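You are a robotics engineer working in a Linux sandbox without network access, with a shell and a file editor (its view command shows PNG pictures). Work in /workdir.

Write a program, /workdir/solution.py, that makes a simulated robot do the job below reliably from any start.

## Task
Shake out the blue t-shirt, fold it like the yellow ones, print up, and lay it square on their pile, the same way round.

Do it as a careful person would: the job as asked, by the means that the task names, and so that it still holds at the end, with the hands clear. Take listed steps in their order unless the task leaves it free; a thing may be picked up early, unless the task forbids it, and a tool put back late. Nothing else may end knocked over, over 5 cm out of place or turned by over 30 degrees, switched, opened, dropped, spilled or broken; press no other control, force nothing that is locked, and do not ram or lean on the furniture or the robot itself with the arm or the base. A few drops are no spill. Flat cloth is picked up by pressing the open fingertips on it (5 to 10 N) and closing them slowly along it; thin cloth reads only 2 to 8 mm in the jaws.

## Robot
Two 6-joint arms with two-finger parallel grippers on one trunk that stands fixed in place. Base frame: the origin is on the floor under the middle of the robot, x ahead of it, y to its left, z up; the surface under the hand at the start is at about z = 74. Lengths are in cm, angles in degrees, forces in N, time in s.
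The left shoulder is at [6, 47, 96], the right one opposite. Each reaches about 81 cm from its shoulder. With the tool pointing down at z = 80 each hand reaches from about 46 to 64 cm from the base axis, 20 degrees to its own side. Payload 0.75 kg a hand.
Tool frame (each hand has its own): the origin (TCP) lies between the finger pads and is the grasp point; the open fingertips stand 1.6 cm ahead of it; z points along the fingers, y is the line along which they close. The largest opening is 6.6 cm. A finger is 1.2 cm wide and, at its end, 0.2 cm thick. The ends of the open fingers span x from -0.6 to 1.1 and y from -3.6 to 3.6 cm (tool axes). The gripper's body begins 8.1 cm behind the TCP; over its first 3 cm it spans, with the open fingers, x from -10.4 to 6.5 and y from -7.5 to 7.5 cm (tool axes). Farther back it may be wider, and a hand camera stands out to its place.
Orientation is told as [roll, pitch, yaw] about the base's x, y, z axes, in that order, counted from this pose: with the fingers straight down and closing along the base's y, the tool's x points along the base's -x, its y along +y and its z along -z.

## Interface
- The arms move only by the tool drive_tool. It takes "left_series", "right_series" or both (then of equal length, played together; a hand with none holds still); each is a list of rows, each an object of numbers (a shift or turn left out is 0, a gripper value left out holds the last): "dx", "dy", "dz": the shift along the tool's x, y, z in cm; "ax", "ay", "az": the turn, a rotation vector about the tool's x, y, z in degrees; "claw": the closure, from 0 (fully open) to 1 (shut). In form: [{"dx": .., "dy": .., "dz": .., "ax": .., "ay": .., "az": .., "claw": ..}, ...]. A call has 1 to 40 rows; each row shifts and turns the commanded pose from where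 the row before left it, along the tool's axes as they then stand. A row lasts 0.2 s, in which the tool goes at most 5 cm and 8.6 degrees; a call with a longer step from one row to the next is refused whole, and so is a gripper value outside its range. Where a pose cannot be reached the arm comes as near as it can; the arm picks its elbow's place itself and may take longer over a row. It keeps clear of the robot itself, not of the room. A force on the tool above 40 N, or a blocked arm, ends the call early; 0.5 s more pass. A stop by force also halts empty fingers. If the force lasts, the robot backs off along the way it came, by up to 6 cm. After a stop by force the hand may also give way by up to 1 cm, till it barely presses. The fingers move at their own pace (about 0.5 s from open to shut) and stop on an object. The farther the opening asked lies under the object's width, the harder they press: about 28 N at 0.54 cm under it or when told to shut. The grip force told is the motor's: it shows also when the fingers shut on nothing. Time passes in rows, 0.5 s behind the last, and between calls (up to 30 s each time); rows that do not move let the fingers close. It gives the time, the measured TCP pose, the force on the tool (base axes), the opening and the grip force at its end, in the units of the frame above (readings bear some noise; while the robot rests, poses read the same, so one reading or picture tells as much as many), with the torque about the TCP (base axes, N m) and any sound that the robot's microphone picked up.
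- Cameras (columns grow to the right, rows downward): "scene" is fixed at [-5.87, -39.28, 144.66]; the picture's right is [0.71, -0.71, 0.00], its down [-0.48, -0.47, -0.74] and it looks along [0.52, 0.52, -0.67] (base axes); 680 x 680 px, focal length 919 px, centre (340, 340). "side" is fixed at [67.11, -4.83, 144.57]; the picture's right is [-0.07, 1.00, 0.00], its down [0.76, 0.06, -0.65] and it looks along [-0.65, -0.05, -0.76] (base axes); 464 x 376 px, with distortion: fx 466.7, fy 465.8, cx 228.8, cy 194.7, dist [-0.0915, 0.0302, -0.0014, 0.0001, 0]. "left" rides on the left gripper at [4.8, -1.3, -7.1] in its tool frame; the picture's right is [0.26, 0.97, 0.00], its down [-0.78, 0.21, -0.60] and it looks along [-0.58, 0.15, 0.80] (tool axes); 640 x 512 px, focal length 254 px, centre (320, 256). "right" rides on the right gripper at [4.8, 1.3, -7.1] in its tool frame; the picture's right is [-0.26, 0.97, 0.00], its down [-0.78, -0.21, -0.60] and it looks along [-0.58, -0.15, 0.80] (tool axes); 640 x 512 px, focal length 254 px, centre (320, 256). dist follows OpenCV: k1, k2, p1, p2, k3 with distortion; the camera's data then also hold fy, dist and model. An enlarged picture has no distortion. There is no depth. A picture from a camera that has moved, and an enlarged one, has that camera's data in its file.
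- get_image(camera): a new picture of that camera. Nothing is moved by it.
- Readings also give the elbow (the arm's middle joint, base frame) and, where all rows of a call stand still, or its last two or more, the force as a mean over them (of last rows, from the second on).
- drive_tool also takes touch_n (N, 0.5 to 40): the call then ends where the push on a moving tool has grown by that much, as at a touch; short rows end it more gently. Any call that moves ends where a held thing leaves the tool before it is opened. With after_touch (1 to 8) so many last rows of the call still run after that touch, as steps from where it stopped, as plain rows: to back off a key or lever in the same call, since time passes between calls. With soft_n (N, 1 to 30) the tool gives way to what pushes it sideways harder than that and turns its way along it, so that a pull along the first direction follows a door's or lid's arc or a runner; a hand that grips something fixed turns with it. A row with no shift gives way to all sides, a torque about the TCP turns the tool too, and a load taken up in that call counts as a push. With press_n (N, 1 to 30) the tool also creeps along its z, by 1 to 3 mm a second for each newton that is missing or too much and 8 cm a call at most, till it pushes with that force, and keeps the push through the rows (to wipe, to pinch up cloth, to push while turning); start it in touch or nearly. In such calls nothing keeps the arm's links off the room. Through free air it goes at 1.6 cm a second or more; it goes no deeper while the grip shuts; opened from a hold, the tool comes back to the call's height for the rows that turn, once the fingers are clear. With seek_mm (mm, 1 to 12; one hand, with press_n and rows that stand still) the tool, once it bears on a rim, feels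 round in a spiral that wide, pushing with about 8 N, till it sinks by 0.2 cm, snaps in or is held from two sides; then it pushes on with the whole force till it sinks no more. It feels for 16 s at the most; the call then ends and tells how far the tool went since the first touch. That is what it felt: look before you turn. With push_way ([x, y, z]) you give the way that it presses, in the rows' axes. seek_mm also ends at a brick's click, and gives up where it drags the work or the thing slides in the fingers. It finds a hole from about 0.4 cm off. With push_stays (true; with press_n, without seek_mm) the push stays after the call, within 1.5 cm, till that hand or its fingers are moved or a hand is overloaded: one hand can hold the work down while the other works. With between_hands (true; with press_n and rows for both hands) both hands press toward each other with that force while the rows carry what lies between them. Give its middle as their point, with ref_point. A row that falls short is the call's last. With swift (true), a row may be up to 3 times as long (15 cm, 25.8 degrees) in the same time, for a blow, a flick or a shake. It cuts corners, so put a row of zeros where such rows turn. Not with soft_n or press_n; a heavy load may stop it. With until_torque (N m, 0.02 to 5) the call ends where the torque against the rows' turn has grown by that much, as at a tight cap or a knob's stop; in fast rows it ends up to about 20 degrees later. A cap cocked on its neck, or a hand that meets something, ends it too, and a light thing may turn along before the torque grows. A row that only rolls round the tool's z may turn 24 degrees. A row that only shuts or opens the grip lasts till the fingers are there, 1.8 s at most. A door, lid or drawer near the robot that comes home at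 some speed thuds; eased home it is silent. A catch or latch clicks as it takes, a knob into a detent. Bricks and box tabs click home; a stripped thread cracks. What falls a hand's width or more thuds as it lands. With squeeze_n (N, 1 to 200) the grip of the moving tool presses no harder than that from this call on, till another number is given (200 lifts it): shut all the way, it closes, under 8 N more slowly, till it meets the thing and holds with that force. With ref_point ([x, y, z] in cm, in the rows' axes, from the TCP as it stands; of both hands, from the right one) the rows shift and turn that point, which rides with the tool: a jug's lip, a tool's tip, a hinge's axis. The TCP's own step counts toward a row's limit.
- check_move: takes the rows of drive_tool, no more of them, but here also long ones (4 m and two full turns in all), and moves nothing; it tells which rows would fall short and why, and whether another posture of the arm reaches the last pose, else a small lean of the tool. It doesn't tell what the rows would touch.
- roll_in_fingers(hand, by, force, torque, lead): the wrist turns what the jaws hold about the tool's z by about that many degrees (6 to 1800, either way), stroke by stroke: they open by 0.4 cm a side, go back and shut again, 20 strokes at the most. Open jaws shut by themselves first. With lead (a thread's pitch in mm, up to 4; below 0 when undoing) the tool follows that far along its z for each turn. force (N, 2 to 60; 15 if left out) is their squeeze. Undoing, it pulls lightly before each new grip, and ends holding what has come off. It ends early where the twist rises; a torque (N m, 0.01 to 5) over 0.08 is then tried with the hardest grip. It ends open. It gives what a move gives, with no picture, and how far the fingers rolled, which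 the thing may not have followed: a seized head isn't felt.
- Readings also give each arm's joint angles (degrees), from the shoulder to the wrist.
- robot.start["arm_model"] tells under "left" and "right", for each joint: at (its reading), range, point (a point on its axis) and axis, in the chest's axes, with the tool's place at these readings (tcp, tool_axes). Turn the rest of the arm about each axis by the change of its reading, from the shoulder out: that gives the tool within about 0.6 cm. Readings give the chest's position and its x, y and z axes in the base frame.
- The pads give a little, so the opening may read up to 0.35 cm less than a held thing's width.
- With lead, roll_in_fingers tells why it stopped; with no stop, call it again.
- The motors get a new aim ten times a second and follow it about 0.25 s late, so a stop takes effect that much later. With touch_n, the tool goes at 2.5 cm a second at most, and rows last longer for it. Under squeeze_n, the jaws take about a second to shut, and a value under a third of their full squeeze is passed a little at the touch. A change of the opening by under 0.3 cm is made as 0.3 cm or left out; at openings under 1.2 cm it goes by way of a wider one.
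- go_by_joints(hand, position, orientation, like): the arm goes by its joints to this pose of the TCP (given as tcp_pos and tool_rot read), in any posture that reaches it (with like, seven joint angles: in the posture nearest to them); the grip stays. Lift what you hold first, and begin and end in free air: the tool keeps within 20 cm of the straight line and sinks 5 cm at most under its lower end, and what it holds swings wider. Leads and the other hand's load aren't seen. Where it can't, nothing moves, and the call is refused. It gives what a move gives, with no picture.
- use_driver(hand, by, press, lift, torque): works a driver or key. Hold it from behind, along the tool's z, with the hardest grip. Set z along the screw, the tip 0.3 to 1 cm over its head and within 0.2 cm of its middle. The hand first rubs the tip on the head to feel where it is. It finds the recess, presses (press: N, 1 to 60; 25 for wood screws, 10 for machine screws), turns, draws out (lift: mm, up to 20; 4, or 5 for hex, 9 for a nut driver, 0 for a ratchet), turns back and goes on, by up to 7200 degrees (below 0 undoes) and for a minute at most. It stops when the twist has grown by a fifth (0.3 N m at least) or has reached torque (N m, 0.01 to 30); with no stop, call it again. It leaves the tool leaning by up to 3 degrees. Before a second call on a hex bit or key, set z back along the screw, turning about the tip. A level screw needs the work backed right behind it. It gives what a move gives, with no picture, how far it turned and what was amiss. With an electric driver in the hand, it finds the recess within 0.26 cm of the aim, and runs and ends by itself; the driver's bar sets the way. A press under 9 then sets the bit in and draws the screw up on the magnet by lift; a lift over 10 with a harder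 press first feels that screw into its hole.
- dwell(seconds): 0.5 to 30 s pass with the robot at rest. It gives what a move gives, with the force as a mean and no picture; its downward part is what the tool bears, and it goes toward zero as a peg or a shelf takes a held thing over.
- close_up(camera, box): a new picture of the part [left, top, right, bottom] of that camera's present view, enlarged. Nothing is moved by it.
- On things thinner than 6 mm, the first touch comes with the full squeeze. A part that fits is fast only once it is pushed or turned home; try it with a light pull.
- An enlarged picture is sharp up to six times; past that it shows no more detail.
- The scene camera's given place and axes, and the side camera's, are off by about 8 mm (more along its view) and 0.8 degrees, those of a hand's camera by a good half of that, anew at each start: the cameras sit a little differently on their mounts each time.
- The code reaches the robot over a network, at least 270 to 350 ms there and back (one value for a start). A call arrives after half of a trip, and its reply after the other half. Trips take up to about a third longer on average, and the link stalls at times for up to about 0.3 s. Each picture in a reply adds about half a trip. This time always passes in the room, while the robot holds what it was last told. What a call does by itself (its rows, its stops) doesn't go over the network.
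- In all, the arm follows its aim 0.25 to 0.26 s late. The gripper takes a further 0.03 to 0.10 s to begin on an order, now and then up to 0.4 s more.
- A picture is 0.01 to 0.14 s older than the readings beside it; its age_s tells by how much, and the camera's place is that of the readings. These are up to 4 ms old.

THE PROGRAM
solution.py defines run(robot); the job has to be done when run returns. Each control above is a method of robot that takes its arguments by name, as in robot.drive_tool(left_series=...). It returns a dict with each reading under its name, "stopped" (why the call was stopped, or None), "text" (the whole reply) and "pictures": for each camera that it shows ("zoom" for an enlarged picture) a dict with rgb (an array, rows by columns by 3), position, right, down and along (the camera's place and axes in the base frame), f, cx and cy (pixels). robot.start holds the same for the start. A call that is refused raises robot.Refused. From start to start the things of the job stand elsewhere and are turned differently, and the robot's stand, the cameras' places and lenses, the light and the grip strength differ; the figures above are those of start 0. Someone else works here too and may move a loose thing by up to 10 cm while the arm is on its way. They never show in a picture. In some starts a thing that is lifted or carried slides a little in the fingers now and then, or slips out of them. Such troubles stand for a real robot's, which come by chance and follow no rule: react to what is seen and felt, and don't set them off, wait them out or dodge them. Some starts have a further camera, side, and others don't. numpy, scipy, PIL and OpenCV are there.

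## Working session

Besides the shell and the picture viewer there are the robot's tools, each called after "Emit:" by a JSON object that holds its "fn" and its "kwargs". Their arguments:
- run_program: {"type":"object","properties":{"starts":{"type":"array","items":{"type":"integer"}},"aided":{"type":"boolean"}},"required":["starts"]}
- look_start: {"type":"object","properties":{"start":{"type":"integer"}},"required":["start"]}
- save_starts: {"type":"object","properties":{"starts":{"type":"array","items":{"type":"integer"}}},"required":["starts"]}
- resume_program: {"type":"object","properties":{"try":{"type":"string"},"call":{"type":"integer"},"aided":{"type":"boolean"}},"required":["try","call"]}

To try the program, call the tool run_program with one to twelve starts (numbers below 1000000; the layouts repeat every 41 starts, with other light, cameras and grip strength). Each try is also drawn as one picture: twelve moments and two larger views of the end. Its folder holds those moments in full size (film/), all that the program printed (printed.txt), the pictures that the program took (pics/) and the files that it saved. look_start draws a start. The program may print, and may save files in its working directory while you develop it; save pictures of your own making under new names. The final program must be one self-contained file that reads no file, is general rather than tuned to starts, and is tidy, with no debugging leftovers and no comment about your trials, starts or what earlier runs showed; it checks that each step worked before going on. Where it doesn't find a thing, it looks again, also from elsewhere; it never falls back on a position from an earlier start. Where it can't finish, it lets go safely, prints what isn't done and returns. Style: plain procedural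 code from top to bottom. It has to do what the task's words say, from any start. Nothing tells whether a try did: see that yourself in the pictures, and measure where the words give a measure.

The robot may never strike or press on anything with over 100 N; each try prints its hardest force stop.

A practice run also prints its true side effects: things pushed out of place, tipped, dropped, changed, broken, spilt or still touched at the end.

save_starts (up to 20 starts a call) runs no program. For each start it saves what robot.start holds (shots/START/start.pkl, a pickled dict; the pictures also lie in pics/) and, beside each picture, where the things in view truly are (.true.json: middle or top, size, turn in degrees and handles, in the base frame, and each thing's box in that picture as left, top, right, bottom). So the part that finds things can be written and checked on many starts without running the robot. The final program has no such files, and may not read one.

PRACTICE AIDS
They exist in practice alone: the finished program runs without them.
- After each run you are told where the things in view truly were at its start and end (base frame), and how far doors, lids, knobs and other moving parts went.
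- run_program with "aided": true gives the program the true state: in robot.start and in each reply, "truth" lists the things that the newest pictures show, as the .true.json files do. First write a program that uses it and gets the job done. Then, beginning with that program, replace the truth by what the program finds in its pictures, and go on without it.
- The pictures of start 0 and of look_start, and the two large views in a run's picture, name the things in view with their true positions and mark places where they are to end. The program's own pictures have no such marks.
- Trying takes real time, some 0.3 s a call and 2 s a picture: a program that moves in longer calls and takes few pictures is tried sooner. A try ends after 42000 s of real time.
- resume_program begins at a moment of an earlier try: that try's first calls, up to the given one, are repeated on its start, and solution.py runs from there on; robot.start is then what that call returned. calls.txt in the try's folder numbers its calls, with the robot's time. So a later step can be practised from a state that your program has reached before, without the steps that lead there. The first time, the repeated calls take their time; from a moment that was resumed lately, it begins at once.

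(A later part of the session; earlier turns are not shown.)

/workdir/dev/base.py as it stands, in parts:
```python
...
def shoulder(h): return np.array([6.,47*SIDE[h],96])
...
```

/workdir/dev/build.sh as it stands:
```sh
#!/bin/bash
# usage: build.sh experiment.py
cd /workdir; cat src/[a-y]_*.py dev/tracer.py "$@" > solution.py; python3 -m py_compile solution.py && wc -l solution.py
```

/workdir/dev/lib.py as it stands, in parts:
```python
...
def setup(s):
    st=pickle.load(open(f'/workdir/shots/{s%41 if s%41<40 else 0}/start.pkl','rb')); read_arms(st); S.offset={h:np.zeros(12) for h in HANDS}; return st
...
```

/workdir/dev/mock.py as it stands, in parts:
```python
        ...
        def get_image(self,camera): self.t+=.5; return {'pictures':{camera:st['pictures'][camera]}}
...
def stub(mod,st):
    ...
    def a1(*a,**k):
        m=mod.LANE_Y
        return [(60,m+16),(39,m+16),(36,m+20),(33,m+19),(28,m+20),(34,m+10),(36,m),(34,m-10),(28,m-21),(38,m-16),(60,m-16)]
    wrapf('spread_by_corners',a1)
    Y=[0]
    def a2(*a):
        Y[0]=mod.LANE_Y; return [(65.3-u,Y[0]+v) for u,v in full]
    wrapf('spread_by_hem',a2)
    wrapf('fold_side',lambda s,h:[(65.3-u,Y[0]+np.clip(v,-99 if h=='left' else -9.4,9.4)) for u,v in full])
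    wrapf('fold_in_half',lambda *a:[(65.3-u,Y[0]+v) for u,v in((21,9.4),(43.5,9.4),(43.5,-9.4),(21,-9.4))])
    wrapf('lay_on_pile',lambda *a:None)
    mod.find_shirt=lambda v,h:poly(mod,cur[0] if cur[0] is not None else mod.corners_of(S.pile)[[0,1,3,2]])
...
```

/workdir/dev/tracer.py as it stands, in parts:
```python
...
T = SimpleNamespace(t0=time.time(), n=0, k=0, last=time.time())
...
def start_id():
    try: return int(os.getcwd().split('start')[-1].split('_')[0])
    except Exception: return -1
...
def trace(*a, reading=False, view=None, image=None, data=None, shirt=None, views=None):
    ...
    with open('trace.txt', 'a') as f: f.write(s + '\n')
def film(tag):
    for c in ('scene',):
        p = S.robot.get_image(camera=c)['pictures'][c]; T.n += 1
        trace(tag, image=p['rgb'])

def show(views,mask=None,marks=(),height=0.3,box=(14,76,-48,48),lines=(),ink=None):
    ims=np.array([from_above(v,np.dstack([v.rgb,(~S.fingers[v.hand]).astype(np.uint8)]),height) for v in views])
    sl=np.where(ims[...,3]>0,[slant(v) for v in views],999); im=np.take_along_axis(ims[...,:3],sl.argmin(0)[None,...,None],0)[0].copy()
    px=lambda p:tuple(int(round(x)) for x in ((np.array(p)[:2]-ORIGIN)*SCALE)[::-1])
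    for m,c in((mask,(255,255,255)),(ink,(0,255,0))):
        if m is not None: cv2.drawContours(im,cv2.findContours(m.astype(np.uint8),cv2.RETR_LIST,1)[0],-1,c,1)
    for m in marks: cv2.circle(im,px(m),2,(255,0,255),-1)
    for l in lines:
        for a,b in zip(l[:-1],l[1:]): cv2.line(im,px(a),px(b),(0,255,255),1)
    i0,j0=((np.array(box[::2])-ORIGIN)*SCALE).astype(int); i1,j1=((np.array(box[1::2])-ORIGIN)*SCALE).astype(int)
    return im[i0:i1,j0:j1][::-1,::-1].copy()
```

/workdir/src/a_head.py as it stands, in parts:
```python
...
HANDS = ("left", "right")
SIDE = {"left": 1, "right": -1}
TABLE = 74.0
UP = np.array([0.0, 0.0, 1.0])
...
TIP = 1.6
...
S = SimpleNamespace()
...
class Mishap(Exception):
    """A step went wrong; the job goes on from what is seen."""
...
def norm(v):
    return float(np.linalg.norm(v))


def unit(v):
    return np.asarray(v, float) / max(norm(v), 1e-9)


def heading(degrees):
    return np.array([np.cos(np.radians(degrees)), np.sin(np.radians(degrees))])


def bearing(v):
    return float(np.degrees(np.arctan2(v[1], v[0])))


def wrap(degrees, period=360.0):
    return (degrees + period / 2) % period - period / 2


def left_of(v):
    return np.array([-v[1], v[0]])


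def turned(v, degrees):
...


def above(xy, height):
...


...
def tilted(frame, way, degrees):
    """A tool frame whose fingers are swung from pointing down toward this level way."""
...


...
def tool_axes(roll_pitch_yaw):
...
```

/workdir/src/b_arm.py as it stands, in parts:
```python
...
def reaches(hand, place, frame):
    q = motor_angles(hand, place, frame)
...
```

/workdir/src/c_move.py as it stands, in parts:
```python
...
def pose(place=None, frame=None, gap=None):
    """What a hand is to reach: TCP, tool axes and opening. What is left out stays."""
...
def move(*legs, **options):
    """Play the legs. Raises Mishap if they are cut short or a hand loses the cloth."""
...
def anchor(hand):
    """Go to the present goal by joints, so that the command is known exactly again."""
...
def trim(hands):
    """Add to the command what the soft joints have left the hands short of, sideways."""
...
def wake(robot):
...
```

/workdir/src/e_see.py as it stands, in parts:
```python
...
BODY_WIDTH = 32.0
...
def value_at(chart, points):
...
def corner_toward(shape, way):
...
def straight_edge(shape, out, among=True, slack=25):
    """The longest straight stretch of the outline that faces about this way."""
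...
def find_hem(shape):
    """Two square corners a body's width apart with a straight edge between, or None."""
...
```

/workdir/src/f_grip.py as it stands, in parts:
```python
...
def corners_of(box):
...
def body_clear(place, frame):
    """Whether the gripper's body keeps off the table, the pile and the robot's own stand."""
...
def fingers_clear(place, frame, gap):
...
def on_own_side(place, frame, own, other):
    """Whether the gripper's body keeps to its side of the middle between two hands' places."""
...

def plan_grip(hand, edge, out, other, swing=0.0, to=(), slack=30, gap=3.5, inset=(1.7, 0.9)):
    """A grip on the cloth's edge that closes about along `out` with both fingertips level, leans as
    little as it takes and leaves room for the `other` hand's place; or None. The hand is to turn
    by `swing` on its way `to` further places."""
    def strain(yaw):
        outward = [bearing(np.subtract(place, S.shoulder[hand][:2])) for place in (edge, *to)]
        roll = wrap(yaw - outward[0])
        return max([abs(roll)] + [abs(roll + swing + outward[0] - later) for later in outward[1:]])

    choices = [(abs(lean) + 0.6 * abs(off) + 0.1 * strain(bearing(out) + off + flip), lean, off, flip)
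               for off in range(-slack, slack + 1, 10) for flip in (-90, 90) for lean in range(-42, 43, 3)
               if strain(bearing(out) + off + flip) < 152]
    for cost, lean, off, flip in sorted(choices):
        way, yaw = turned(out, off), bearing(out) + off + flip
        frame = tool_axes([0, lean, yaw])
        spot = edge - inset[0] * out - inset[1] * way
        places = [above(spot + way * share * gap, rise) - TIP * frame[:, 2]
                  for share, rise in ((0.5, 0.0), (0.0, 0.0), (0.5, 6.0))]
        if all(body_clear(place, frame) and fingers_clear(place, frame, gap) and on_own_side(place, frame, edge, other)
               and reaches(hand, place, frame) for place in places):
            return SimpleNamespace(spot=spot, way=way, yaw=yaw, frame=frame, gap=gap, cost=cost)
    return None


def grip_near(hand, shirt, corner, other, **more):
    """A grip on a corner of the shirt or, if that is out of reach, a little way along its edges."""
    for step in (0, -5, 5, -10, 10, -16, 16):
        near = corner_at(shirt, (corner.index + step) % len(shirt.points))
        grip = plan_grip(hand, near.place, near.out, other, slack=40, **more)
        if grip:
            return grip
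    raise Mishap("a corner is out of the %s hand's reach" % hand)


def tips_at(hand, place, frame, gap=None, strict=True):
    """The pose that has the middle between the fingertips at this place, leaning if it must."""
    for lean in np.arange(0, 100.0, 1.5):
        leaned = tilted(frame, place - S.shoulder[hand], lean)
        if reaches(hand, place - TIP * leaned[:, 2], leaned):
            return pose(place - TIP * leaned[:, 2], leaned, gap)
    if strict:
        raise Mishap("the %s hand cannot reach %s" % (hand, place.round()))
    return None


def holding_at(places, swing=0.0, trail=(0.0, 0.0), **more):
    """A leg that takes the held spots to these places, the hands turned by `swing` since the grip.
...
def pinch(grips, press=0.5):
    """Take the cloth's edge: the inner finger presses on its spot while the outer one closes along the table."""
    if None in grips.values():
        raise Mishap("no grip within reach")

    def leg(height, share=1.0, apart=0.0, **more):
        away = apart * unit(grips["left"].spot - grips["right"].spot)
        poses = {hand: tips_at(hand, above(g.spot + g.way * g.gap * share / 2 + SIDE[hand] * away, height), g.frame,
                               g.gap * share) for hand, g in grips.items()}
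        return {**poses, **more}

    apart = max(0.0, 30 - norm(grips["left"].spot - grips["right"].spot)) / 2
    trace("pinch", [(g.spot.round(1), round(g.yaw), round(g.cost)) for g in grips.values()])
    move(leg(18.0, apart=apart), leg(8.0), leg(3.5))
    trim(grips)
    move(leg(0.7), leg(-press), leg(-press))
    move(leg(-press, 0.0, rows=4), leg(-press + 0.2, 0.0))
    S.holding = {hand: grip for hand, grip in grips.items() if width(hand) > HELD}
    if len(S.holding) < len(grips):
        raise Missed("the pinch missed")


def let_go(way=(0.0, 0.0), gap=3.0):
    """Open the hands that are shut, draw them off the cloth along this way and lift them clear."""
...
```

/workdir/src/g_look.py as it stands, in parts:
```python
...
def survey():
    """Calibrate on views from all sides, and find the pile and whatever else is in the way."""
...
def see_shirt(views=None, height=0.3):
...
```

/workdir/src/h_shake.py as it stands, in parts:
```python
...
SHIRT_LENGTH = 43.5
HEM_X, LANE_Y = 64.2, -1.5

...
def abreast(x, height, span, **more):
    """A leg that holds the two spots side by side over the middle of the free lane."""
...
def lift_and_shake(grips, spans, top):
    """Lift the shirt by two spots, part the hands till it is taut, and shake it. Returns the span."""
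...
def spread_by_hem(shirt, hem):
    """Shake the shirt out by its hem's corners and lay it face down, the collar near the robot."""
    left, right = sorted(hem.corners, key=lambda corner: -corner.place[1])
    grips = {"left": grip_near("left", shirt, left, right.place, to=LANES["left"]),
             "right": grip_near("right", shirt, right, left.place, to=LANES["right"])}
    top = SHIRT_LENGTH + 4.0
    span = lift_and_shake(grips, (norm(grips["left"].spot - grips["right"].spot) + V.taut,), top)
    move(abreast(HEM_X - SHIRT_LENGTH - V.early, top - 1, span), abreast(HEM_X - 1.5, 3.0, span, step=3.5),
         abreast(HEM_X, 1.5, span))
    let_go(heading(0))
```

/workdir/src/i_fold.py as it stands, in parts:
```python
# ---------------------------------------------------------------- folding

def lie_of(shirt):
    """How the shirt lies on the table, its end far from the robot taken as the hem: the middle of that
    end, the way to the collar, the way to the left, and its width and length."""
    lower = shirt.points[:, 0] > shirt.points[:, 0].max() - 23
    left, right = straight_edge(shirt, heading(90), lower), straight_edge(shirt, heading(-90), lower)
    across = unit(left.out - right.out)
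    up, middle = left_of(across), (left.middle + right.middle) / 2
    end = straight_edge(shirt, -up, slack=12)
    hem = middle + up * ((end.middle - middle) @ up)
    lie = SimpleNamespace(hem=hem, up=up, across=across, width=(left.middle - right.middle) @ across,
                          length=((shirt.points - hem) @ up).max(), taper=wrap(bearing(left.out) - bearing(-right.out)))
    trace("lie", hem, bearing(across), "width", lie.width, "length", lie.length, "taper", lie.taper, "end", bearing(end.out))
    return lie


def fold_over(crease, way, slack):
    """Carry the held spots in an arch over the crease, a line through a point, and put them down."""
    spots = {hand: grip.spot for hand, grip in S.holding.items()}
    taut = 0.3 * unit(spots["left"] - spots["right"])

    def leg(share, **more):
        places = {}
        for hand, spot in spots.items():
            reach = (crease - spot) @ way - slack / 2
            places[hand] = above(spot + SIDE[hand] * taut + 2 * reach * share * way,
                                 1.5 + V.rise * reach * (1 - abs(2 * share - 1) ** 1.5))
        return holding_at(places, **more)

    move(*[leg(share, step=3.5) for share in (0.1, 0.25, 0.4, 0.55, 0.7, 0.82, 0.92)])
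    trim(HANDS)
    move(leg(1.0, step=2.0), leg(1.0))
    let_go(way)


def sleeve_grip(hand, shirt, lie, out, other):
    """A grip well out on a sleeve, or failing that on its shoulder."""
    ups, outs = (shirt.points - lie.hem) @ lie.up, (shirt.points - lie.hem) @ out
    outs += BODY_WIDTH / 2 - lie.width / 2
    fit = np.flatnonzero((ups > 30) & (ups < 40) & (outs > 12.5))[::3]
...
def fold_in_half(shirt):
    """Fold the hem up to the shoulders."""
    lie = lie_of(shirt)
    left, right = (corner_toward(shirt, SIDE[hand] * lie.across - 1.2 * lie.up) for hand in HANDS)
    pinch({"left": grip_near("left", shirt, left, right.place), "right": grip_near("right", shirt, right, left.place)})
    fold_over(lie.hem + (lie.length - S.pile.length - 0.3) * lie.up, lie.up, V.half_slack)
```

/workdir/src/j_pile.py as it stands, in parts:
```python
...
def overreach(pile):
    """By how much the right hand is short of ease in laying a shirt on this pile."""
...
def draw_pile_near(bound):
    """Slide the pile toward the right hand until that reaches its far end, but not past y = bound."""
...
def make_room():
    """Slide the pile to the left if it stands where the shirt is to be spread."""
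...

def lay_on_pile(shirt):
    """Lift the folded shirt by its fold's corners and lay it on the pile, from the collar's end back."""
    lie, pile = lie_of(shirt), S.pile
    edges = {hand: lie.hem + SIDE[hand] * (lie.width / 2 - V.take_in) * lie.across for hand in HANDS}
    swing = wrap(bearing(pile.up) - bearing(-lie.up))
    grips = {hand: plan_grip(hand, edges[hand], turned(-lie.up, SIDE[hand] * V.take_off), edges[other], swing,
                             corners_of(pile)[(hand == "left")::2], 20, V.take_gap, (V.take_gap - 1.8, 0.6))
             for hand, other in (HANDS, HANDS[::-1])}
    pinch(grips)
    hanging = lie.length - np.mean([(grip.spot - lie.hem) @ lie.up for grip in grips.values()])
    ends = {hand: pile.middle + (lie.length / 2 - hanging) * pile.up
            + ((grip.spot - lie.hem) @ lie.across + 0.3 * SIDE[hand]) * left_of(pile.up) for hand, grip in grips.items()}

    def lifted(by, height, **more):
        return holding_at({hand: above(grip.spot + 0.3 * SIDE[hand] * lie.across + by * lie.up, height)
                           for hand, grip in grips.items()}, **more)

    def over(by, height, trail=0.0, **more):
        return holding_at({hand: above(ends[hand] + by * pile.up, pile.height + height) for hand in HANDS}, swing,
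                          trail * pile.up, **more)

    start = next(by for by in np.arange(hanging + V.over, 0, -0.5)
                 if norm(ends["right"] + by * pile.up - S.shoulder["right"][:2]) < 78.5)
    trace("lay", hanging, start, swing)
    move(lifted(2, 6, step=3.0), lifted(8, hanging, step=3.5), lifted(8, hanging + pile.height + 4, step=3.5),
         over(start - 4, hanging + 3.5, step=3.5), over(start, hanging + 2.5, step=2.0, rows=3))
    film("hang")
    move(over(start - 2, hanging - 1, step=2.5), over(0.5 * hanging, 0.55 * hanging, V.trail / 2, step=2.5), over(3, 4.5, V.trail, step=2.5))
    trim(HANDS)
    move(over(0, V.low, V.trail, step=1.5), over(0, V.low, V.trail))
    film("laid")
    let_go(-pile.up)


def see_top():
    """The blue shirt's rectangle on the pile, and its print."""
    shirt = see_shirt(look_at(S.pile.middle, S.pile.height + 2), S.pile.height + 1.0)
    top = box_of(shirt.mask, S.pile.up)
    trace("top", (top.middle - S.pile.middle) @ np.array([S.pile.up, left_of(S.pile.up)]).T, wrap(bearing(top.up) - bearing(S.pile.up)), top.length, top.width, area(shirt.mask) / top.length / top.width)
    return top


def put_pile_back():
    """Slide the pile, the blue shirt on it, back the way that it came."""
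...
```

```bash
cd /workdir; mkdir -p old/src_009; cp src/* old/src_009/; cp dev/mock.py dev/e6.py old/src_009/; cd dev; cat > t16.py <<'E'
from lib import *
setup(0)
for dq in (-1,0,1):
    S.offset['left'][1]=dq; out=[]
    for h in (0,2,5,10,14,20,30,45):
        best=None
        for r in np.arange(50,82,0.5):
            p=np.r_[S.shoulder['left'][:2]+r*heading(-35),TABLE+h]
            q=tips_at('left',p,tool_axes([0,0,-35]),strict=False)
            if q and q[0][2]-9*q[1][2,2]>TABLE+5: best=(float(r),int(np.degrees(np.arccos(-q[1][2,2]))))
        out.append((h,best))
    print(dq,out)
S.offset['left'][1]=0
print([(r,int(np.degrees(np.arccos(-tips_at('left',np.r_[S.shoulder['left'][:2]+r*heading(-35),TABLE],tool_axes([0,0,-35]))[1][2,2])))) for r in range(54,74,2)])
E
python3 t16.py; grep -h calibration ../runs/009*/trace.txt | cut -c1-250 | head -12
```

```text
-1 [(0, (73.0, 50)), (2, (74.0, 50)), (5, (75.5, 53)), (10, (78.0, 63)), (14, (79.0, 64)), (20, (80.0, 70)), (30, (80.0, 80)), (45, (77.0, 91))]
0 [(0, (73.0, 47)), (2, (74.5, 52)), (5, (76.0, 55)), (10, (78.0, 61)), (14, (79.5, 67)), (20, (80.0, 70)), (30, (80.0, 80)), (45, (77.0, 91))]
1 [(0, (73.5, 49)), (2, (74.5, 50)), (5, (76.5, 58)), (10, (78.5, 63)), (14, (79.5, 65)), (20, (80.0, 70)), (30, (80.0, 80)), (45, (77.0, 91))]
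[(54, 0), (56, 0), (58, 0), (60, 1), (62, 7), (64, 13), (66, 19), (68, 25), (70, 32), (72, 42)]
calibration 1949 0.81 437 73.96 {'left': array([-0.5 ,  0.36, -0.03,  1.24, -0.24,  0.88,  0.16,  0.  , -0.01,  0.05, -0.01, -0.08]), 'right': array([ 1.65,  0.39, -0.05, -4.27, -1.49, -1.49, -0.2 ,  0.37, -0.09, -0.15,  0.55, -0.22])}
calibration 1894 0.82 465 73.98 {'left': array([-1.14, -0.01,  0.36,  2.23, -0.64, -1.72, -0.39, -0.03,  0.04,  0.07, -0.08,  0.4 ]), 'right': array([ 1.1 ,  0.18, -0.43, -2.48, -1.64, -2.86, -0.29,  0.14, -0.08,  0.14,  0.02, -0.07])}
calibration 2633 0.86 614 73.99 {'left': array([-1.12,  0.33, -0.93,  2.72, -1.28,  0.1 , -0.18, -0.42, -0.03,  0.66, -0.07, -0.07]), 'right': array([-0.53,  0.27, -0.6 ,  1.58, -2.08, -3.36, -0.02,  0.34, -0.06,  0.59,  0.1 ,  0.81])}
calibration 2205 0.86 650 73.99 {'left': array([-0.77,  0.06, -0.05,  1.94,  0.46,  1.24,  0.05, -0.18, -0.07, -0.12,  0.27,  0.13]), 'right': array([-0.  ,  0.08, -0.27,  0.43, -0.22,  1.67, -0.13, -0.28,  0.08,  0.69, -0.28, -0.28])}
calibration 2532 0.77 705 73.97 {'left': array([-0.94,  0.37, -0.82,  0.43,  2.62,  4.42,  0.1 , -0.25, -0.11, -0.09, -0.04, -0.34]), 'right': array([ 0.01, -0.12,  0.07,  1.92, -1.65,  2.67, -0.11, -0.32,  0.09, -0.26, -0.16, -0.38])}
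calibration 2859 0.83 1116 74.01 {'left': array([-0.35,  0.32, -0.3 , -0.47,  1.73,  2.72, -0.21,  0.35, -0.1 ,  0.75, -0.08, -0.5 ]), 'right': array([ 0.15, -0.09,  0.2 ,  0.8 , -0.72,  2.17, -0.09, -0.32,  0.09,  0.14, -0.01, -0.28])}
calibration 2221 0.81 617 74.01 {'left': array([-0.97,  0.05, -0.03,  2.09, -0.68, -3.1 ,  0.18, -0.37,  0.07,  0.56,  0.03, -0.89]), 'right': array([-0.16,  0.02, -0.12,  0.88, -1.29, -2.22, -0.32,  0.17, -0.08,  0.13,  0.2 ,  0.03])}
calibration 1997 0.82 476 73.99 {'left': array([ 0.66,  0.2 , -0.39, -1.61,  0.73,  1.06,  0.25, -0.89, -0.03, -0.01,  0.14, -0.12]), 'right': array([-0.99,  0.15, -0.4 ,  2.6 ,  1.82, -2.58,  0.02, -0.1 , -0.07, -0.51,  0.25,  0.46])}
calibration 2715 0.85 804 74.00 {'left': array([-0.39,  0.5 , -0.91, -0.13,  0.72, -4.71, -0.27,  0.14,  0.08,  0.04,  0.03, -0.04]), 'right': array([ 1.04,  0.17, -0.44, -1.9 , -2.28, -0.9 , -0.27,  0.  ,  0.04, -0.08, -0.36,  0.16])}
calibration 2849 0.68 755 74.00 {'left': array([-1.18, -0.01, -0.75,  4.6 , -1.94,  0.92,  0.2 , -0.16, -0.07, -0.06, -0.33,  0.44]), 'right': array([-0.53,  0.11, -0.57,  0.5 , -1.32,  2.84,  0.29,  0.16,  0.16, -0.11, -0.41,  0.15])}
calibration 2367 0.88 597 74.00 {'left': array([ 0.5 ,  0.09, -0.06, -1.49, -1.96,  0.4 , -0.1 , -0.68, -0.04,  0.73,  0.34, -0.83]), 'right': array([ 0.14,  0.39, -0.65, -0.31, -1.07, -2.83, -0.65,  0.29, -0.16, -0.35,  0.26,  0.33])}
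calibration 2401 0.82 584 74.00 {'left': array([ 1.43, -0.05,  0.4 , -3.45,  0.53, -4.2 , -0.34, -0.87,  0.12, -0.59, -0.02,  0.68]), 'right': array([-0.27,  0.21, -0.5 , -0.  ,  2.99, -0.78,  0.48, -0.17, -0.  , -0.33, -0.43,  0.01])}
```

```bash
cd /workdir; python3 - <<'E'
import re
f=open('src/f_grip.py').read()
a=f.index('def plan_grip'); b=f.index('def grip_near')
f=f[:a]+'''def plan_grip(hand, edge, out, other, swing=0.0, to=(), slack=30, gap=3.5, inset=(1.7, 0.9), sweep=1.0, tip=0.0):
    """A grip on the cloth's edge that closes about along `out` with both fingertips level, leans as
    little as it takes and leaves room for the `other` hand's place; or None. The hand is to turn
    by `swing` on its way `to` further places."""
    def strain(yaw):
        outward = [bearing(np.subtract(place, S.shoulder[hand][:2])) for place in (edge, *to)]
        roll = wrap(yaw - outward[0])
        return max([abs(roll)] + [abs(roll + swing + outward[0] - later) for later in outward[1:]])

    choices = [(abs(lean) + 0.6 * abs(off) + 0.1 * strain(bearing(out) + off + flip), lean, off, flip)
               for off in range(-slack, slack + 1, 10) for flip in (-90, 90) for lean in range(-42, 43, 3)
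               if strain(bearing(out) + off + flip) < 152]
    for cost, lean, off, flip in sorted(choices):
        way, yaw = turned(out, off), bearing(out) + off + flip
        grip = SimpleNamespace(spot=edge - inset[0] * out - inset[1] * way, way=way, yaw=yaw, gap=gap, cost=cost, lean=lean,
                               frame=tilted(tool_axes([0, lean, yaw]), -way, tip), sweep=sweep, tip=tip)
        places = [jaws_at(grip, rise, share) - TIP * grip.frame[:, 2] for share, rise in ((1, 0.0), (0, 0.0), (1, 6.0))]
        if all(body_clear(place, grip.frame) and fingers_clear(place, grip.frame, gap) and reaches(hand, place, grip.frame)
               and on_own_side(place, grip.frame, edge, other) for place in places):
            return grip
    return None


def jaws_at(grip, height, share):
    """The middle between the fingertips when the jaws have this share of the grip's opening."""
    level, rise = grip.gap * share / 2 * heading(grip.tip)
    return above(grip.spot + grip.sweep * level * grip.way, height + rise)


'''+f[b:]
f=f.replace('''        away = apart * unit(grips["left"].spot - grips["right"].spot)
        poses = {hand: tips_at(hand, above(g.spot + g.way * g.gap * share / 2 + SIDE[hand] * away, height), g.frame,
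                               g.gap * share) for hand, g in grips.items()}''','''        away = apart * unit(np.r_[grips["left"].spot - grips["right"].spot, 0])
        poses = {hand: tips_at(hand, jaws_at(g, height, share) + SIDE[hand] * away, g.frame, g.gap * share)
                 for hand, g in grips.items()}''')
f=f.replace('round(g.yaw), round(g.cost))','round(g.yaw), g.lean)')
open('src/f_grip.py','w').write(f)

h=open('src/h_shake.py').read()
h=h.replace('HEM_X, LANE_Y = 64.2, -1.5','LANE_Y = -1.5')
a=h.index('    span = lift_and_shake(grips, (norm(')
h=h[:a]+'''    span = lift_and_shake(grips, (norm(grips["left"].spot - grips["right"].spot) + 0.6,), top)
    end = V.hem + 2.0
    move(abreast(end + SHIRT_LENGTH - 1.0, top - 3, span, step=3.5), abreast(end + SHIRT_LENGTH - 1.0, top - 5, span, rows=2),
         abreast(end + 1.5, 3.0, span, step=3.5), abreast(end, 1.8, span))
    let_go((-0.4, 0.0))
'''
h=h.replace('lay it face down, the collar near the robot','lay it print up, the hem near the robot')
open('src/h_shake.py','w').write(h)

open('src/i_fold.py','w').write('''# ---------------------------------------------------------------- folding

def lie_of(shirt):
    """How the shirt lies on the table, its end near the robot taken as the hem: the middle of that
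    end, the way to the collar, the way to the left, and its width and length."""
    lower = shirt.points[:, 0] < shirt.points[:, 0].min() + 23
    left, right = straight_edge(shirt, heading(90), lower), straight_edge(shirt, heading(-90), lower)
    across = unit(left.out - right.out)
    up, middle = -left_of(across), (left.middle + right.middle) / 2
    end = straight_edge(shirt, -up, slack=12)
    hem = middle + up * ((end.middle - middle) @ up)
    lie = SimpleNamespace(hem=hem, up=up, across=across, width=(left.middle - right.middle) @ across,
                          length=((shirt.points - hem) @ up).max(), taper=wrap(bearing(left.out) - bearing(-right.out)))
    trace("lie", hem, bearing(up), "width", lie.width, "length", lie.length, "taper", lie.taper, "end", bearing(end.out))
    return lie


def ends_of(shirt, point, way):
    """Where a line enters the shirt and where it leaves it."""
    points = point + np.arange(-50, 50, 0.2)[:, None] * way
    return points[value_at(shirt.mask, points) > 0.5][[0, -1]]


def fold_side(shirt, hand):
    """Fold this hand's side under: lift the line of the crease till the side hangs from it, and lay it back."""
    lie, other = lie_of(shirt), HANDS[hand == "left"]
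    out, wanted = SIDE[hand] * lie.across, S.pile.width + 0.3
    flap = (lie.width - wanted) / 2 if hand == "left" else (lie.width - wanted + (BODY_WIDTH - wanted) / 2) / 2
    near, far = ends_of(shirt, lie.hem + (lie.width / 2 - flap) * out, lie.up)
    grips = {hand: plan_grip(hand, far - V.far_in * lie.up, out, near, inset=(0, 0), sweep=0, gap=V.gap)}
    if V.near == 0:
        grips[other] = plan_grip(other, near, -lie.up, far, slack=20)
    elif V.near == 45:
        grips[other] = plan_grip(other, near + 1.9 * lie.up, turned(-lie.up, -45 * SIDE[hand]), far, slack=10, gap=4.0, inset=(0, 0))
    if not grips.get(other):
        trace("top pinch")
        grips[other] = plan_grip(other, near + 1.2 * lie.up, out, far, inset=(0, 0), sweep=0, gap=V.gap, slack=10)
    pinch(grips)
    taut = 0.4 * unit(grips["left"].spot - grips["right"].spot)
    lift, rest = V.lift, 1.8
    inward = next(by for by in np.arange(lift - rest, -9, -0.5)
                  if norm(grips[hand].spot - by * out - S.shoulder[hand][:2]) < 77.0)

    def leg(by, height, trail=0.0, **more):
        return holding_at({h: above(g.spot + SIDE[h] * taut + by * out, height) for h, g in grips.items()},
                          trail=-trail * out, **more)

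    end = lift - rest - inward + V.over
    trace("fold", inward, end)
    move(leg(-0.1 * inward, 3.0, step=2.5), leg(-0.5 * inward, 0.6 * lift, step=3.0), leg(-inward, lift, step=3.0),
         leg(-inward, lift, rows=2))
    film("lifted", HANDS)
    move(leg(end - 3 - V.over, rest + 3, V.trail, step=2.5))
    trim(HANDS)
    move(leg(end, rest, V.trail, step=1.5), leg(end, rest, V.trail))
    let_go(out)


''')
j=open('src/j_pile.py').read()
a=j.index('def lay_on_pile'); b=j.index('def see_top')
j=j[:a]+'''def lay_on_pile(shirt):
    """Lift the strip by the line of its cross fold, and lay it on the pile from the collar's end back."""
    lie, pile = lie_of(shirt), S.pile
    line = lie.hem + (lie.length - pile.length - 0.5) * lie.up
    edges = dict(zip(HANDS, ends_of(shirt, line, -lie.across)))
    swing = wrap(bearing(pile.up) - bearing(lie.up))
    grips = {}
    for hand, other in (HANDS, HANDS[::-1]):
        out, common = SIDE[hand] * lie.across, (edges[other], swing, corners_of(pile)[(hand == "left")::2])
        if V.take == 0:
            grips[hand] = plan_grip(hand, edges[hand] - 1.5 * out, lie.up, *common, 10, 4.0, (0, 0), sweep=0)
        elif V.take == 1:
            grips[hand] = plan_grip(hand, edges[hand], out, *common, 10, 4.0, (2.0, 0), tip=25)
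        else:
            grips[hand] = plan_grip(hand, edges[hand] - 2.0 * out, turned(out, -45 * SIDE[hand]), *common, 10, 4.5, (0, 0))
    pinch(grips)
    hanging = pile.length - 1.0
    centre = (edges["left"] + edges["right"]) / 2
    ends = {hand: pile.middle + (pile.length / 2 - hanging) * pile.up
            + ((grip.spot - centre) @ lie.across + 0.4 * SIDE[hand]) * left_of(pile.up) for hand, grip in grips.items()}

    def lifted(height, **more):
        return holding_at({hand: above(grip.spot + 0.4 * SIDE[hand] * lie.across, height) for hand, grip in grips.items()}, **more)

    def over(by, height, trail=0.0, **more):
        return holding_at({hand: above(ends[hand] + by * pile.up, pile.height + height) for hand in HANDS}, swing,
                          trail * pile.up, **more)

    start = next(by for by in np.arange(hanging + 2.5, 0, -0.5)
                 if norm(ends["right"] + by * pile.up - S.shoulder["right"][:2]) < 78.5)
    trace("lay", hanging, start, swing)
    move(lifted(4, step=2.0), lifted(hanging + pile.height + 4, step=3.0))
    film("raised", HANDS)
    move(over(start - 4, hanging + 3.5, step=3.0), over(start, hanging + 2.5, step=2.0, rows=3))
    film("hang")
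    move(over(start - 2, hanging - 1, step=2.5), over(0.5 * hanging, 0.55 * hanging, 8, step=2.5), over(3, 4.5, 15, step=2.5))
    trim(HANDS)
    move(over(0, 1.8, 15, step=1.5), over(0, 1.8, 15))
    let_go(-pile.up)


'''+j[b:]
open('src/j_pile.py','w').write(j)

t=open('dev/tracer.py').read()
a=t.index('def film'); b=t.index('def show')
t=t[:a]+'''def film(tag, more=()):
    for c in ['side' if 'side' in S.robot.start['pictures'] else 'scene', *more]:
        p = S.robot.get_image(camera=c)['pictures'][c]; T.n += 1
        trace(tag + '_' + c, image=p['rgb'])

'''+t[b:]
open('dev/tracer.py','w').write(t)

m=open('dev/mock.py').read()
m=m.replace("Y[0]=mod.LANE_Y; return [(65.3-u,Y[0]+v) for u,v in full]","Y[0]=mod.LANE_Y; return [(mod.V.hem+u,Y[0]+v) for u,v in full]")
m=m.replace("[(65.3-u,Y[0]+np.clip(v,-99 if h=='left' else -9.4,9.4)) for u,v in full])","[(mod.V.hem+u,Y[0]+(h=='left')*2+np.clip(v,-99 if h=='left' else -9.4,9.4)) for u,v in full])")
open('dev/mock.py','w').write(m)
E
cat > dev/e7.py <<'E'
V=SimpleNamespace()
STARTS=[0,13,18,22, 2,4,36,10,11,17,25,27]
def recover():
    let_go()
    for h in HANDS:
        if S.adrift[h]:
            move({h:pose(S.goal[h][0]+6*UP*(S.goal[h][0][2]<100))}); anchor(h)
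def twice(step,height=0.3,views=None):
    for n in range(3):
        try: return step(see_shirt(views if n==0 else None,height))
        except Missed as e:
            trace('MISHAP',e); recover()
    raise Mishap('missed thrice')
def need_hem(s):
    hem=find_hem(s)
    if hem is None: hem=SimpleNamespace(corners=[corner_toward(s,(1,a)) for a in (-0.8,0.8)])
    return hem
def last(s):
    if not hasattr(V,'drawn'): V.drawn=1; draw_pile_near(s.points[:,1].max()+4)
    lay_on_pile(s)
def run(robot):
    wake(robot); k=STARTS.index(start_id()) if start_id() in STARTS else start_id()%12
    V.near=[0,45,90][k%3]; V.hem={0:26,45:25,90:24}[V.near]; V.far_in={0:3.5,45:2.5,90:2.0}[V.near]
    V.trail=[0,20][k//3%2]; V.over=[1,3][k//6]; V.take=(k+k//3)%3; V.gap=[3.5,4.5][k%2]; V.lift=14.5
    trace('variant',vars(V))
    try:
        views=survey(); make_room()
        twice(spread_by_corners,views=views)
        twice(lambda s: spread_by_hem(s,need_hem(s)))
        twice(lambda s: fold_side(s,'left'))
        twice(lambda s: fold_side(s,'right'))
        twice(last,0.6)
        top=see_top(); 'mock' in os.getcwd() or print('top',((top.middle-S.pile.middle)@np.array([S.pile.up,left_of(S.pile.up)]).T).round(1),round(top.length,1),round(top.width,1))
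        put_pile_back()
    except Exception as e:
        import traceback; trace('STOP',traceback.format_exc()); print('stop:',str(e)[:60])
        try: recover(); see_shirt()
        except Exception: pass
E
bash dev/build.sh dev/e7.py; cd dev; python3 mock.py 0 13 18 22 2 4 36 10 11 17 25 27; grep -E "^(variant|pinch|top pinch|fold|lay|MISHAP)" /tmp/mock_start{0,13,18}/trace.txt | cut -c10-220
```

```text
1175 solution.py
   0 222
stop: no grip within reach
   13 168
stop: no grip within reach
   18 121 ('TOUCH', 'let_go', 'left') ('TOUCH', 'fold_side', 'right')
stop: no grip within reach
   22 175
stop: no grip within reach
   2 182
stop: no grip within reach
   4 135 ('TOUCH', 'let_go', 'left') ('TOUCH', 'fold_side', 'right')
stop: no grip within reach
   36 198
   10 242 ('TOUCH', 'let_go', 'right')
stop: no grip within reach
   11 122 ('TOUCH', 'let_go', 'left') ('TOUCH', 'fold_side', 'right')
   17 251 ('TOUCH', 'let_go', 'left')
stop: no grip within reach
   25 186
stop: no grip within reach
   27 134 ('TOUCH', 'let_go', 'left') ('TOUCH', 'fold_side', 'right')
_start0/trace.txt:variant {'near': 0, 'hem': 26, 'far_in': 3.5, 'trail': 0, 'over': 1, 'take': 0, 'gap': 3.5, 'lift': 14.5}
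_start0/trace.txt:pinch [(array([33.2, -0.8]), 0, -15), (array([ 39.3, -20.4]), -18, 6)]
_start0/trace.txt:pinch [(array([58.1, 12.5]), -46, -12), (array([ 58. , -15.7]), 48, -6)]
_start0/trace.txt:pinch [(array([63.3,  8. ]), -10, -36), (array([28.6,  7.9]), -270, 0)]
_start0/trace.txt:fold 12.20 1.50
_start0/trace.txt:pinch [(array([63.1, -9. ]), 10, -33), (array([28.6, -9. ]), -90, -3)]
_start0/trace.txt:fold 12.70 1.00
_start0/trace.txt:pinch [(array([46.4,  6.5]), 90, 3), (array([46.4, -9.3]), 90, -24)]
_start0/trace.txt:lay 21.60 24.10 -10.14
_start13/trace.txt:variant {'near': 45, 'hem': 25, 'far_in': 2.5, 'trail': 0, 'over': 1, 'take': 1, 'gap': 4.5, 'lift': 14.5}
_start13/trace.txt:pinch [(array([33.9,  3. ]), 4, -18), (array([ 40.6, -16.2]), -18, 6)]
_start13/trace.txt:pinch [(array([58.1, 12.5]), -46, -12), (array([ 58. , -15.7]), 48, -6)]
_start13/trace.txt:top pinch
_start13/trace.txt:pinch [(array([63.1,  8. ]), -10, -36), (array([26.2,  7.9]), 0, 0)]
_start13/trace.txt:fold 12.20 1.50
_start13/trace.txt:top pinch
_start13/trace.txt:pinch [(array([62.9, -9. ]), 10, -30), (array([26.2, -9. ]), 0, -3)]
_start13/trace.txt:fold 12.70 1.00
_start18/trace.txt:variant {'near': 90, 'hem': 24, 'far_in': 2.0, 'trail': 0, 'over': 1, 'take': 2, 'gap': 3.5, 'lift': 14.5}
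_start18/trace.txt:pinch [(array([32.7, -1.6]), 27, 0), (array([ 43.4, -19. ]), -4, 6)]
_start18/trace.txt:pinch [(array([58.1, 12.5]), -46, -12), (array([ 58. , -15.7]), 48, -6)]
_start18/trace.txt:top pinch
_start18/trace.txt:pinch [(array([62.8,  8. ]), -10, -33), (array([25.2,  7.9]), 0, 3)]
_start18/trace.txt:fold 12.70 1.00
_start18/trace.txt:top pinch
```

```bash
cd /workdir; python3 - <<'E'
f=open('src/i_fold.py').read()
a=f.index('    grips = {hand: plan_grip(hand, far'); b=f.index('    pinch(grips)')
f=f[:a]+'''    grips = {}
    for inset in (2.3, 3.0, 4.0, 5.0):
        grips[hand] = grips.get(hand) or plan_grip(hand, far - inset * lie.up, out, near, inset=(0, 0), sweep=0, gap=V.gap)
    if V.near == 0:
        grips[other] = plan_grip(other, near, -lie.up, far, slack=20)
    elif V.near == 45:
        grips[other] = plan_grip(other, near + 1.9 * lie.up, turned(-lie.up, 45 * SIDE[hand]), far, slack=10, gap=4.0, inset=(0, 0))
    for inset in (1.2, 2.0, 3.0):
        if not grips.get(other):
            trace("top pinch", inset)
            grips[other] = plan_grip(other, near + inset * lie.up, out, far, inset=(0, 0), sweep=0, gap=V.gap, slack=20)
'''+f[b:]
open('src/i_fold.py','w').write(f)
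e=open('dev/e7.py').read()
e=e.replace("V.hem={0:26,45:25,90:24}[V.near]; V.far_in={0:3.5,45:2.5,90:2.0}[V.near]","V.hem=26").replace("max()+4)","max()+[4,9,7][V.take])")
open('dev/e7.py','w').write(e)
E
bash dev/build.sh dev/e7.py; cd dev; python3 mock.py 0 13 18 22 2 4 36 10 11 17 25 27; grep -E "^(pinch|top pinch|fold|MISHAP)" /tmp/mock_start{13,18}/trace.txt | cut -c10-220; grep -E "^(reach|lay)" /tmp/mock_start*/trace.txt | cut -c16-100 | paste - - | head -40
```

```text
1178 solution.py
   0 222
   13 204
stop: no grip within reach
   18 168
   22 214
stop: no grip within reach
   2 181
   4 246
stop: no grip within reach
   36 203
   10 243
   11 206
   17 251 ('TOUCH', 'let_go', 'left')
   25 241
stop: no grip within reach
   27 180 ('TOUCH', 'let_go', 'right')
_start13/trace.txt:pinch [(array([33.9,  3. ]), 4, -18), (array([ 40.6, -16.2]), -18, 6)]
_start13/trace.txt:pinch [(array([58.1, 12.5]), -46, -12), (array([ 58. , -15.7]), 48, -6)]
_start13/trace.txt:pinch [(array([64.5,  8. ]), -20, -36), (array([27.9,  7.9]), -45, 3)]
_start13/trace.txt:fold 10.70 3.00
_start13/trace.txt:pinch [(array([64.3, -9. ]), 10, -36), (array([27.9, -9. ]), 45, 6)]
_start13/trace.txt:fold 12.20 1.50
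_start13/trace.txt:pinch [(array([46.4,  6. ]), -10, 3), (array([46.4, -8.8]), 0, 0)]
_start18/trace.txt:pinch [(array([32.7, -1.6]), 27, 0), (array([ 43.4, -19. ]), -4, 6)]
_start18/trace.txt:pinch [(array([58.1, 12.5]), -46, -12), (array([ 58. , -15.7]), 48, -6)]
_start18/trace.txt:top pinch 1.20
_start18/trace.txt:pinch [(array([64.5,  8. ]), -20, -36), (array([27.2,  7.9]), 0, 0)]
_start18/trace.txt:fold 10.70 3.00
_start18/trace.txt:top pinch 1.20
_start18/trace.txt:pinch [(array([64.3, -9. ]), 10, -36), (array([27.2, -9. ]), 0, -3)]
_start18/trace.txt:fold 12.20 1.50
0/trace.txt:reach 2.21 12.39	0/trace.txt:lay 21.60 24.10 -10.14
1/trace.txt:reach 73.82 8.80	10/trace.txt:reach 1.11 12.01
10/trace.txt:lay 21.60 24.10 -10.00	11/trace.txt:reach 10.15 17.18
11/trace.txt:lay 21.60 15.60 -1.43	12/trace.txt:reach 73.97 8.44
13/trace.txt:reach 9.52 17.32	13/trace.txt:lay 21.60 16.10 -0.46
14/trace.txt:reach 74.00 8.36	15/trace.txt:reach 74.52 8.05
16/trace.txt:reach 77.43 8.30	17/trace.txt:reach 1.31 12.20
17/trace.txt:lay 21.60 24.10 -11.91	18/trace.txt:reach 4.89 15.52
19/trace.txt:reach 73.40 8.82	2/trace.txt:reach 4.22 15.13
20/trace.txt:reach 73.81 9.59	21/trace.txt:reach 73.63 10.00
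22/trace.txt:reach 8.61 17.27	22/trace.txt:lay 21.60 17.10 -2.00
23/trace.txt:reach 73.63 12.56	24/trace.txt:reach 73.43 12.14
25/trace.txt:reach 6.94 17.15	25/trace.txt:lay 21.60 18.60 -0.00
26/trace.txt:reach 74.50 7.12	27/trace.txt:reach 4.24 15.48
28/trace.txt:reach 73.62 12.23	29/trace.txt:reach 73.74 12.57
3/trace.txt:reach 85.71 9.47	30/trace.txt:reach 74.08 11.83
31/trace.txt:reach 73.91 8.61	32/trace.txt:reach 73.99 10.52
33/trace.txt:reach 73.99 12.10	34/trace.txt:reach 73.78 9.63
35/trace.txt:reach 73.38 10.45	36/trace.txt:reach 5.18 15.10
37/trace.txt:reach 73.69 13.23	38/trace.txt:reach 73.89 8.23
39/trace.txt:reach 73.42 8.27	4/trace.txt:reach 1.65 12.08
4/trace.txt:lay 21.60 24.10 -4.20	5/trace.txt:reach 73.82 11.45
6/trace.txt:reach 74.13 8.29	7/trace.txt:reach 73.97 11.52
8/trace.txt:reach 73.61 11.62	9/trace.txt:reach 73.76 12.26
```

```bash
cd /workdir; python3 - <<'E'
e=open('dev/e7.py').read()
e=e.replace("V.take=(k+k//3)%3; V.gap=[3.5,4.5][k%2]","V.take=k%2; V.gap=[3.5,4.5][k//2%2]")
e=e.replace("    lay_on_pile(s)\n","""    V.pile=S.pile
    if overreach(S.pile)>3: V.pile=SimpleNamespace(middle=np.array([42.,-3.]),up=heading(0),length=S.pile.length,width=S.pile.width,height=0.)
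    lay_on_pile(s,V.pile)
""")
e=e.replace("        top=see_top();","        if V.pile is not S.pile: see_shirt(None,1.0); return\n        top=see_top();").replace("        put_pile_back()\n","")
open('dev/e7.py','w').write(e)
j=open('src/j_pile.py').read()
j=j.replace("def lay_on_pile(shirt):","def lay_on_pile(shirt, pile):").replace("    lie, pile = lie_of(shirt), S.pile\n    line","    lie = lie_of(shirt)\n    line")
open('src/j_pile.py','w').write(j)
E
bash dev/build.sh dev/e7.py; cd dev; python3 mock.py 0 13 18 22 2 4 36 10 11 17 25 27
```

```text
1180 solution.py
   0 208
stop: the right hand cannot reach [ 31. -12.  77.]
   13 181
   18 196
stop: the right hand cannot reach [ 31. -12.  77.]
   22 190
   2 205 ('NEAR', 'pinch', 4) ('JUMP', 'let_go', 'left')
stop: the right hand cannot reach [ 31. -12.  77.]
   4 207
   36 224
stop: the right hand cannot reach [ 31. -12.  77.]
   10 196
   11 195
stop: the right hand cannot reach [ 31. -12.  77.]
   17 204 ('TOUCH', 'let_go', 'left')
   25 214
stop: the right hand cannot reach [ 31. -12.  77.]
   27 194 ('TOUCH', 'let_go', 'right')
```

```bash
cd /workdir; python3 - <<'E'
f=open('src/f_grip.py').read()
f=f.replace('''    for lean in np.arange(0, 100.0, 1.5):
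        leaned = tilted(frame, place - S.shoulder[hand], lean)
        if reaches(hand, place - TIP''','''    for lean in sorted(np.arange(-30, 100.0, 1.5), key=abs):
        leaned = tilted(frame, place - S.shoulder[hand], lean)
        if reaches(hand, place - TIP''')
open('src/f_grip.py','w').write(f)
e=open('dev/e7.py').read().replace("[42.,-3.]","[42.,1.]"); open('dev/e7.py','w').write(e)
E
bash dev/build.sh dev/e7.py; cd dev; python3 mock.py 0 13 22 4 10 17 27
```

```text
1180 solution.py
   0 208
   13 189
   22 198
   4 204
   10 204
   17 211 ('TOUCH', 'let_go', 'left')
   27 202 ('TOUCH', 'let_go', 'right')
```

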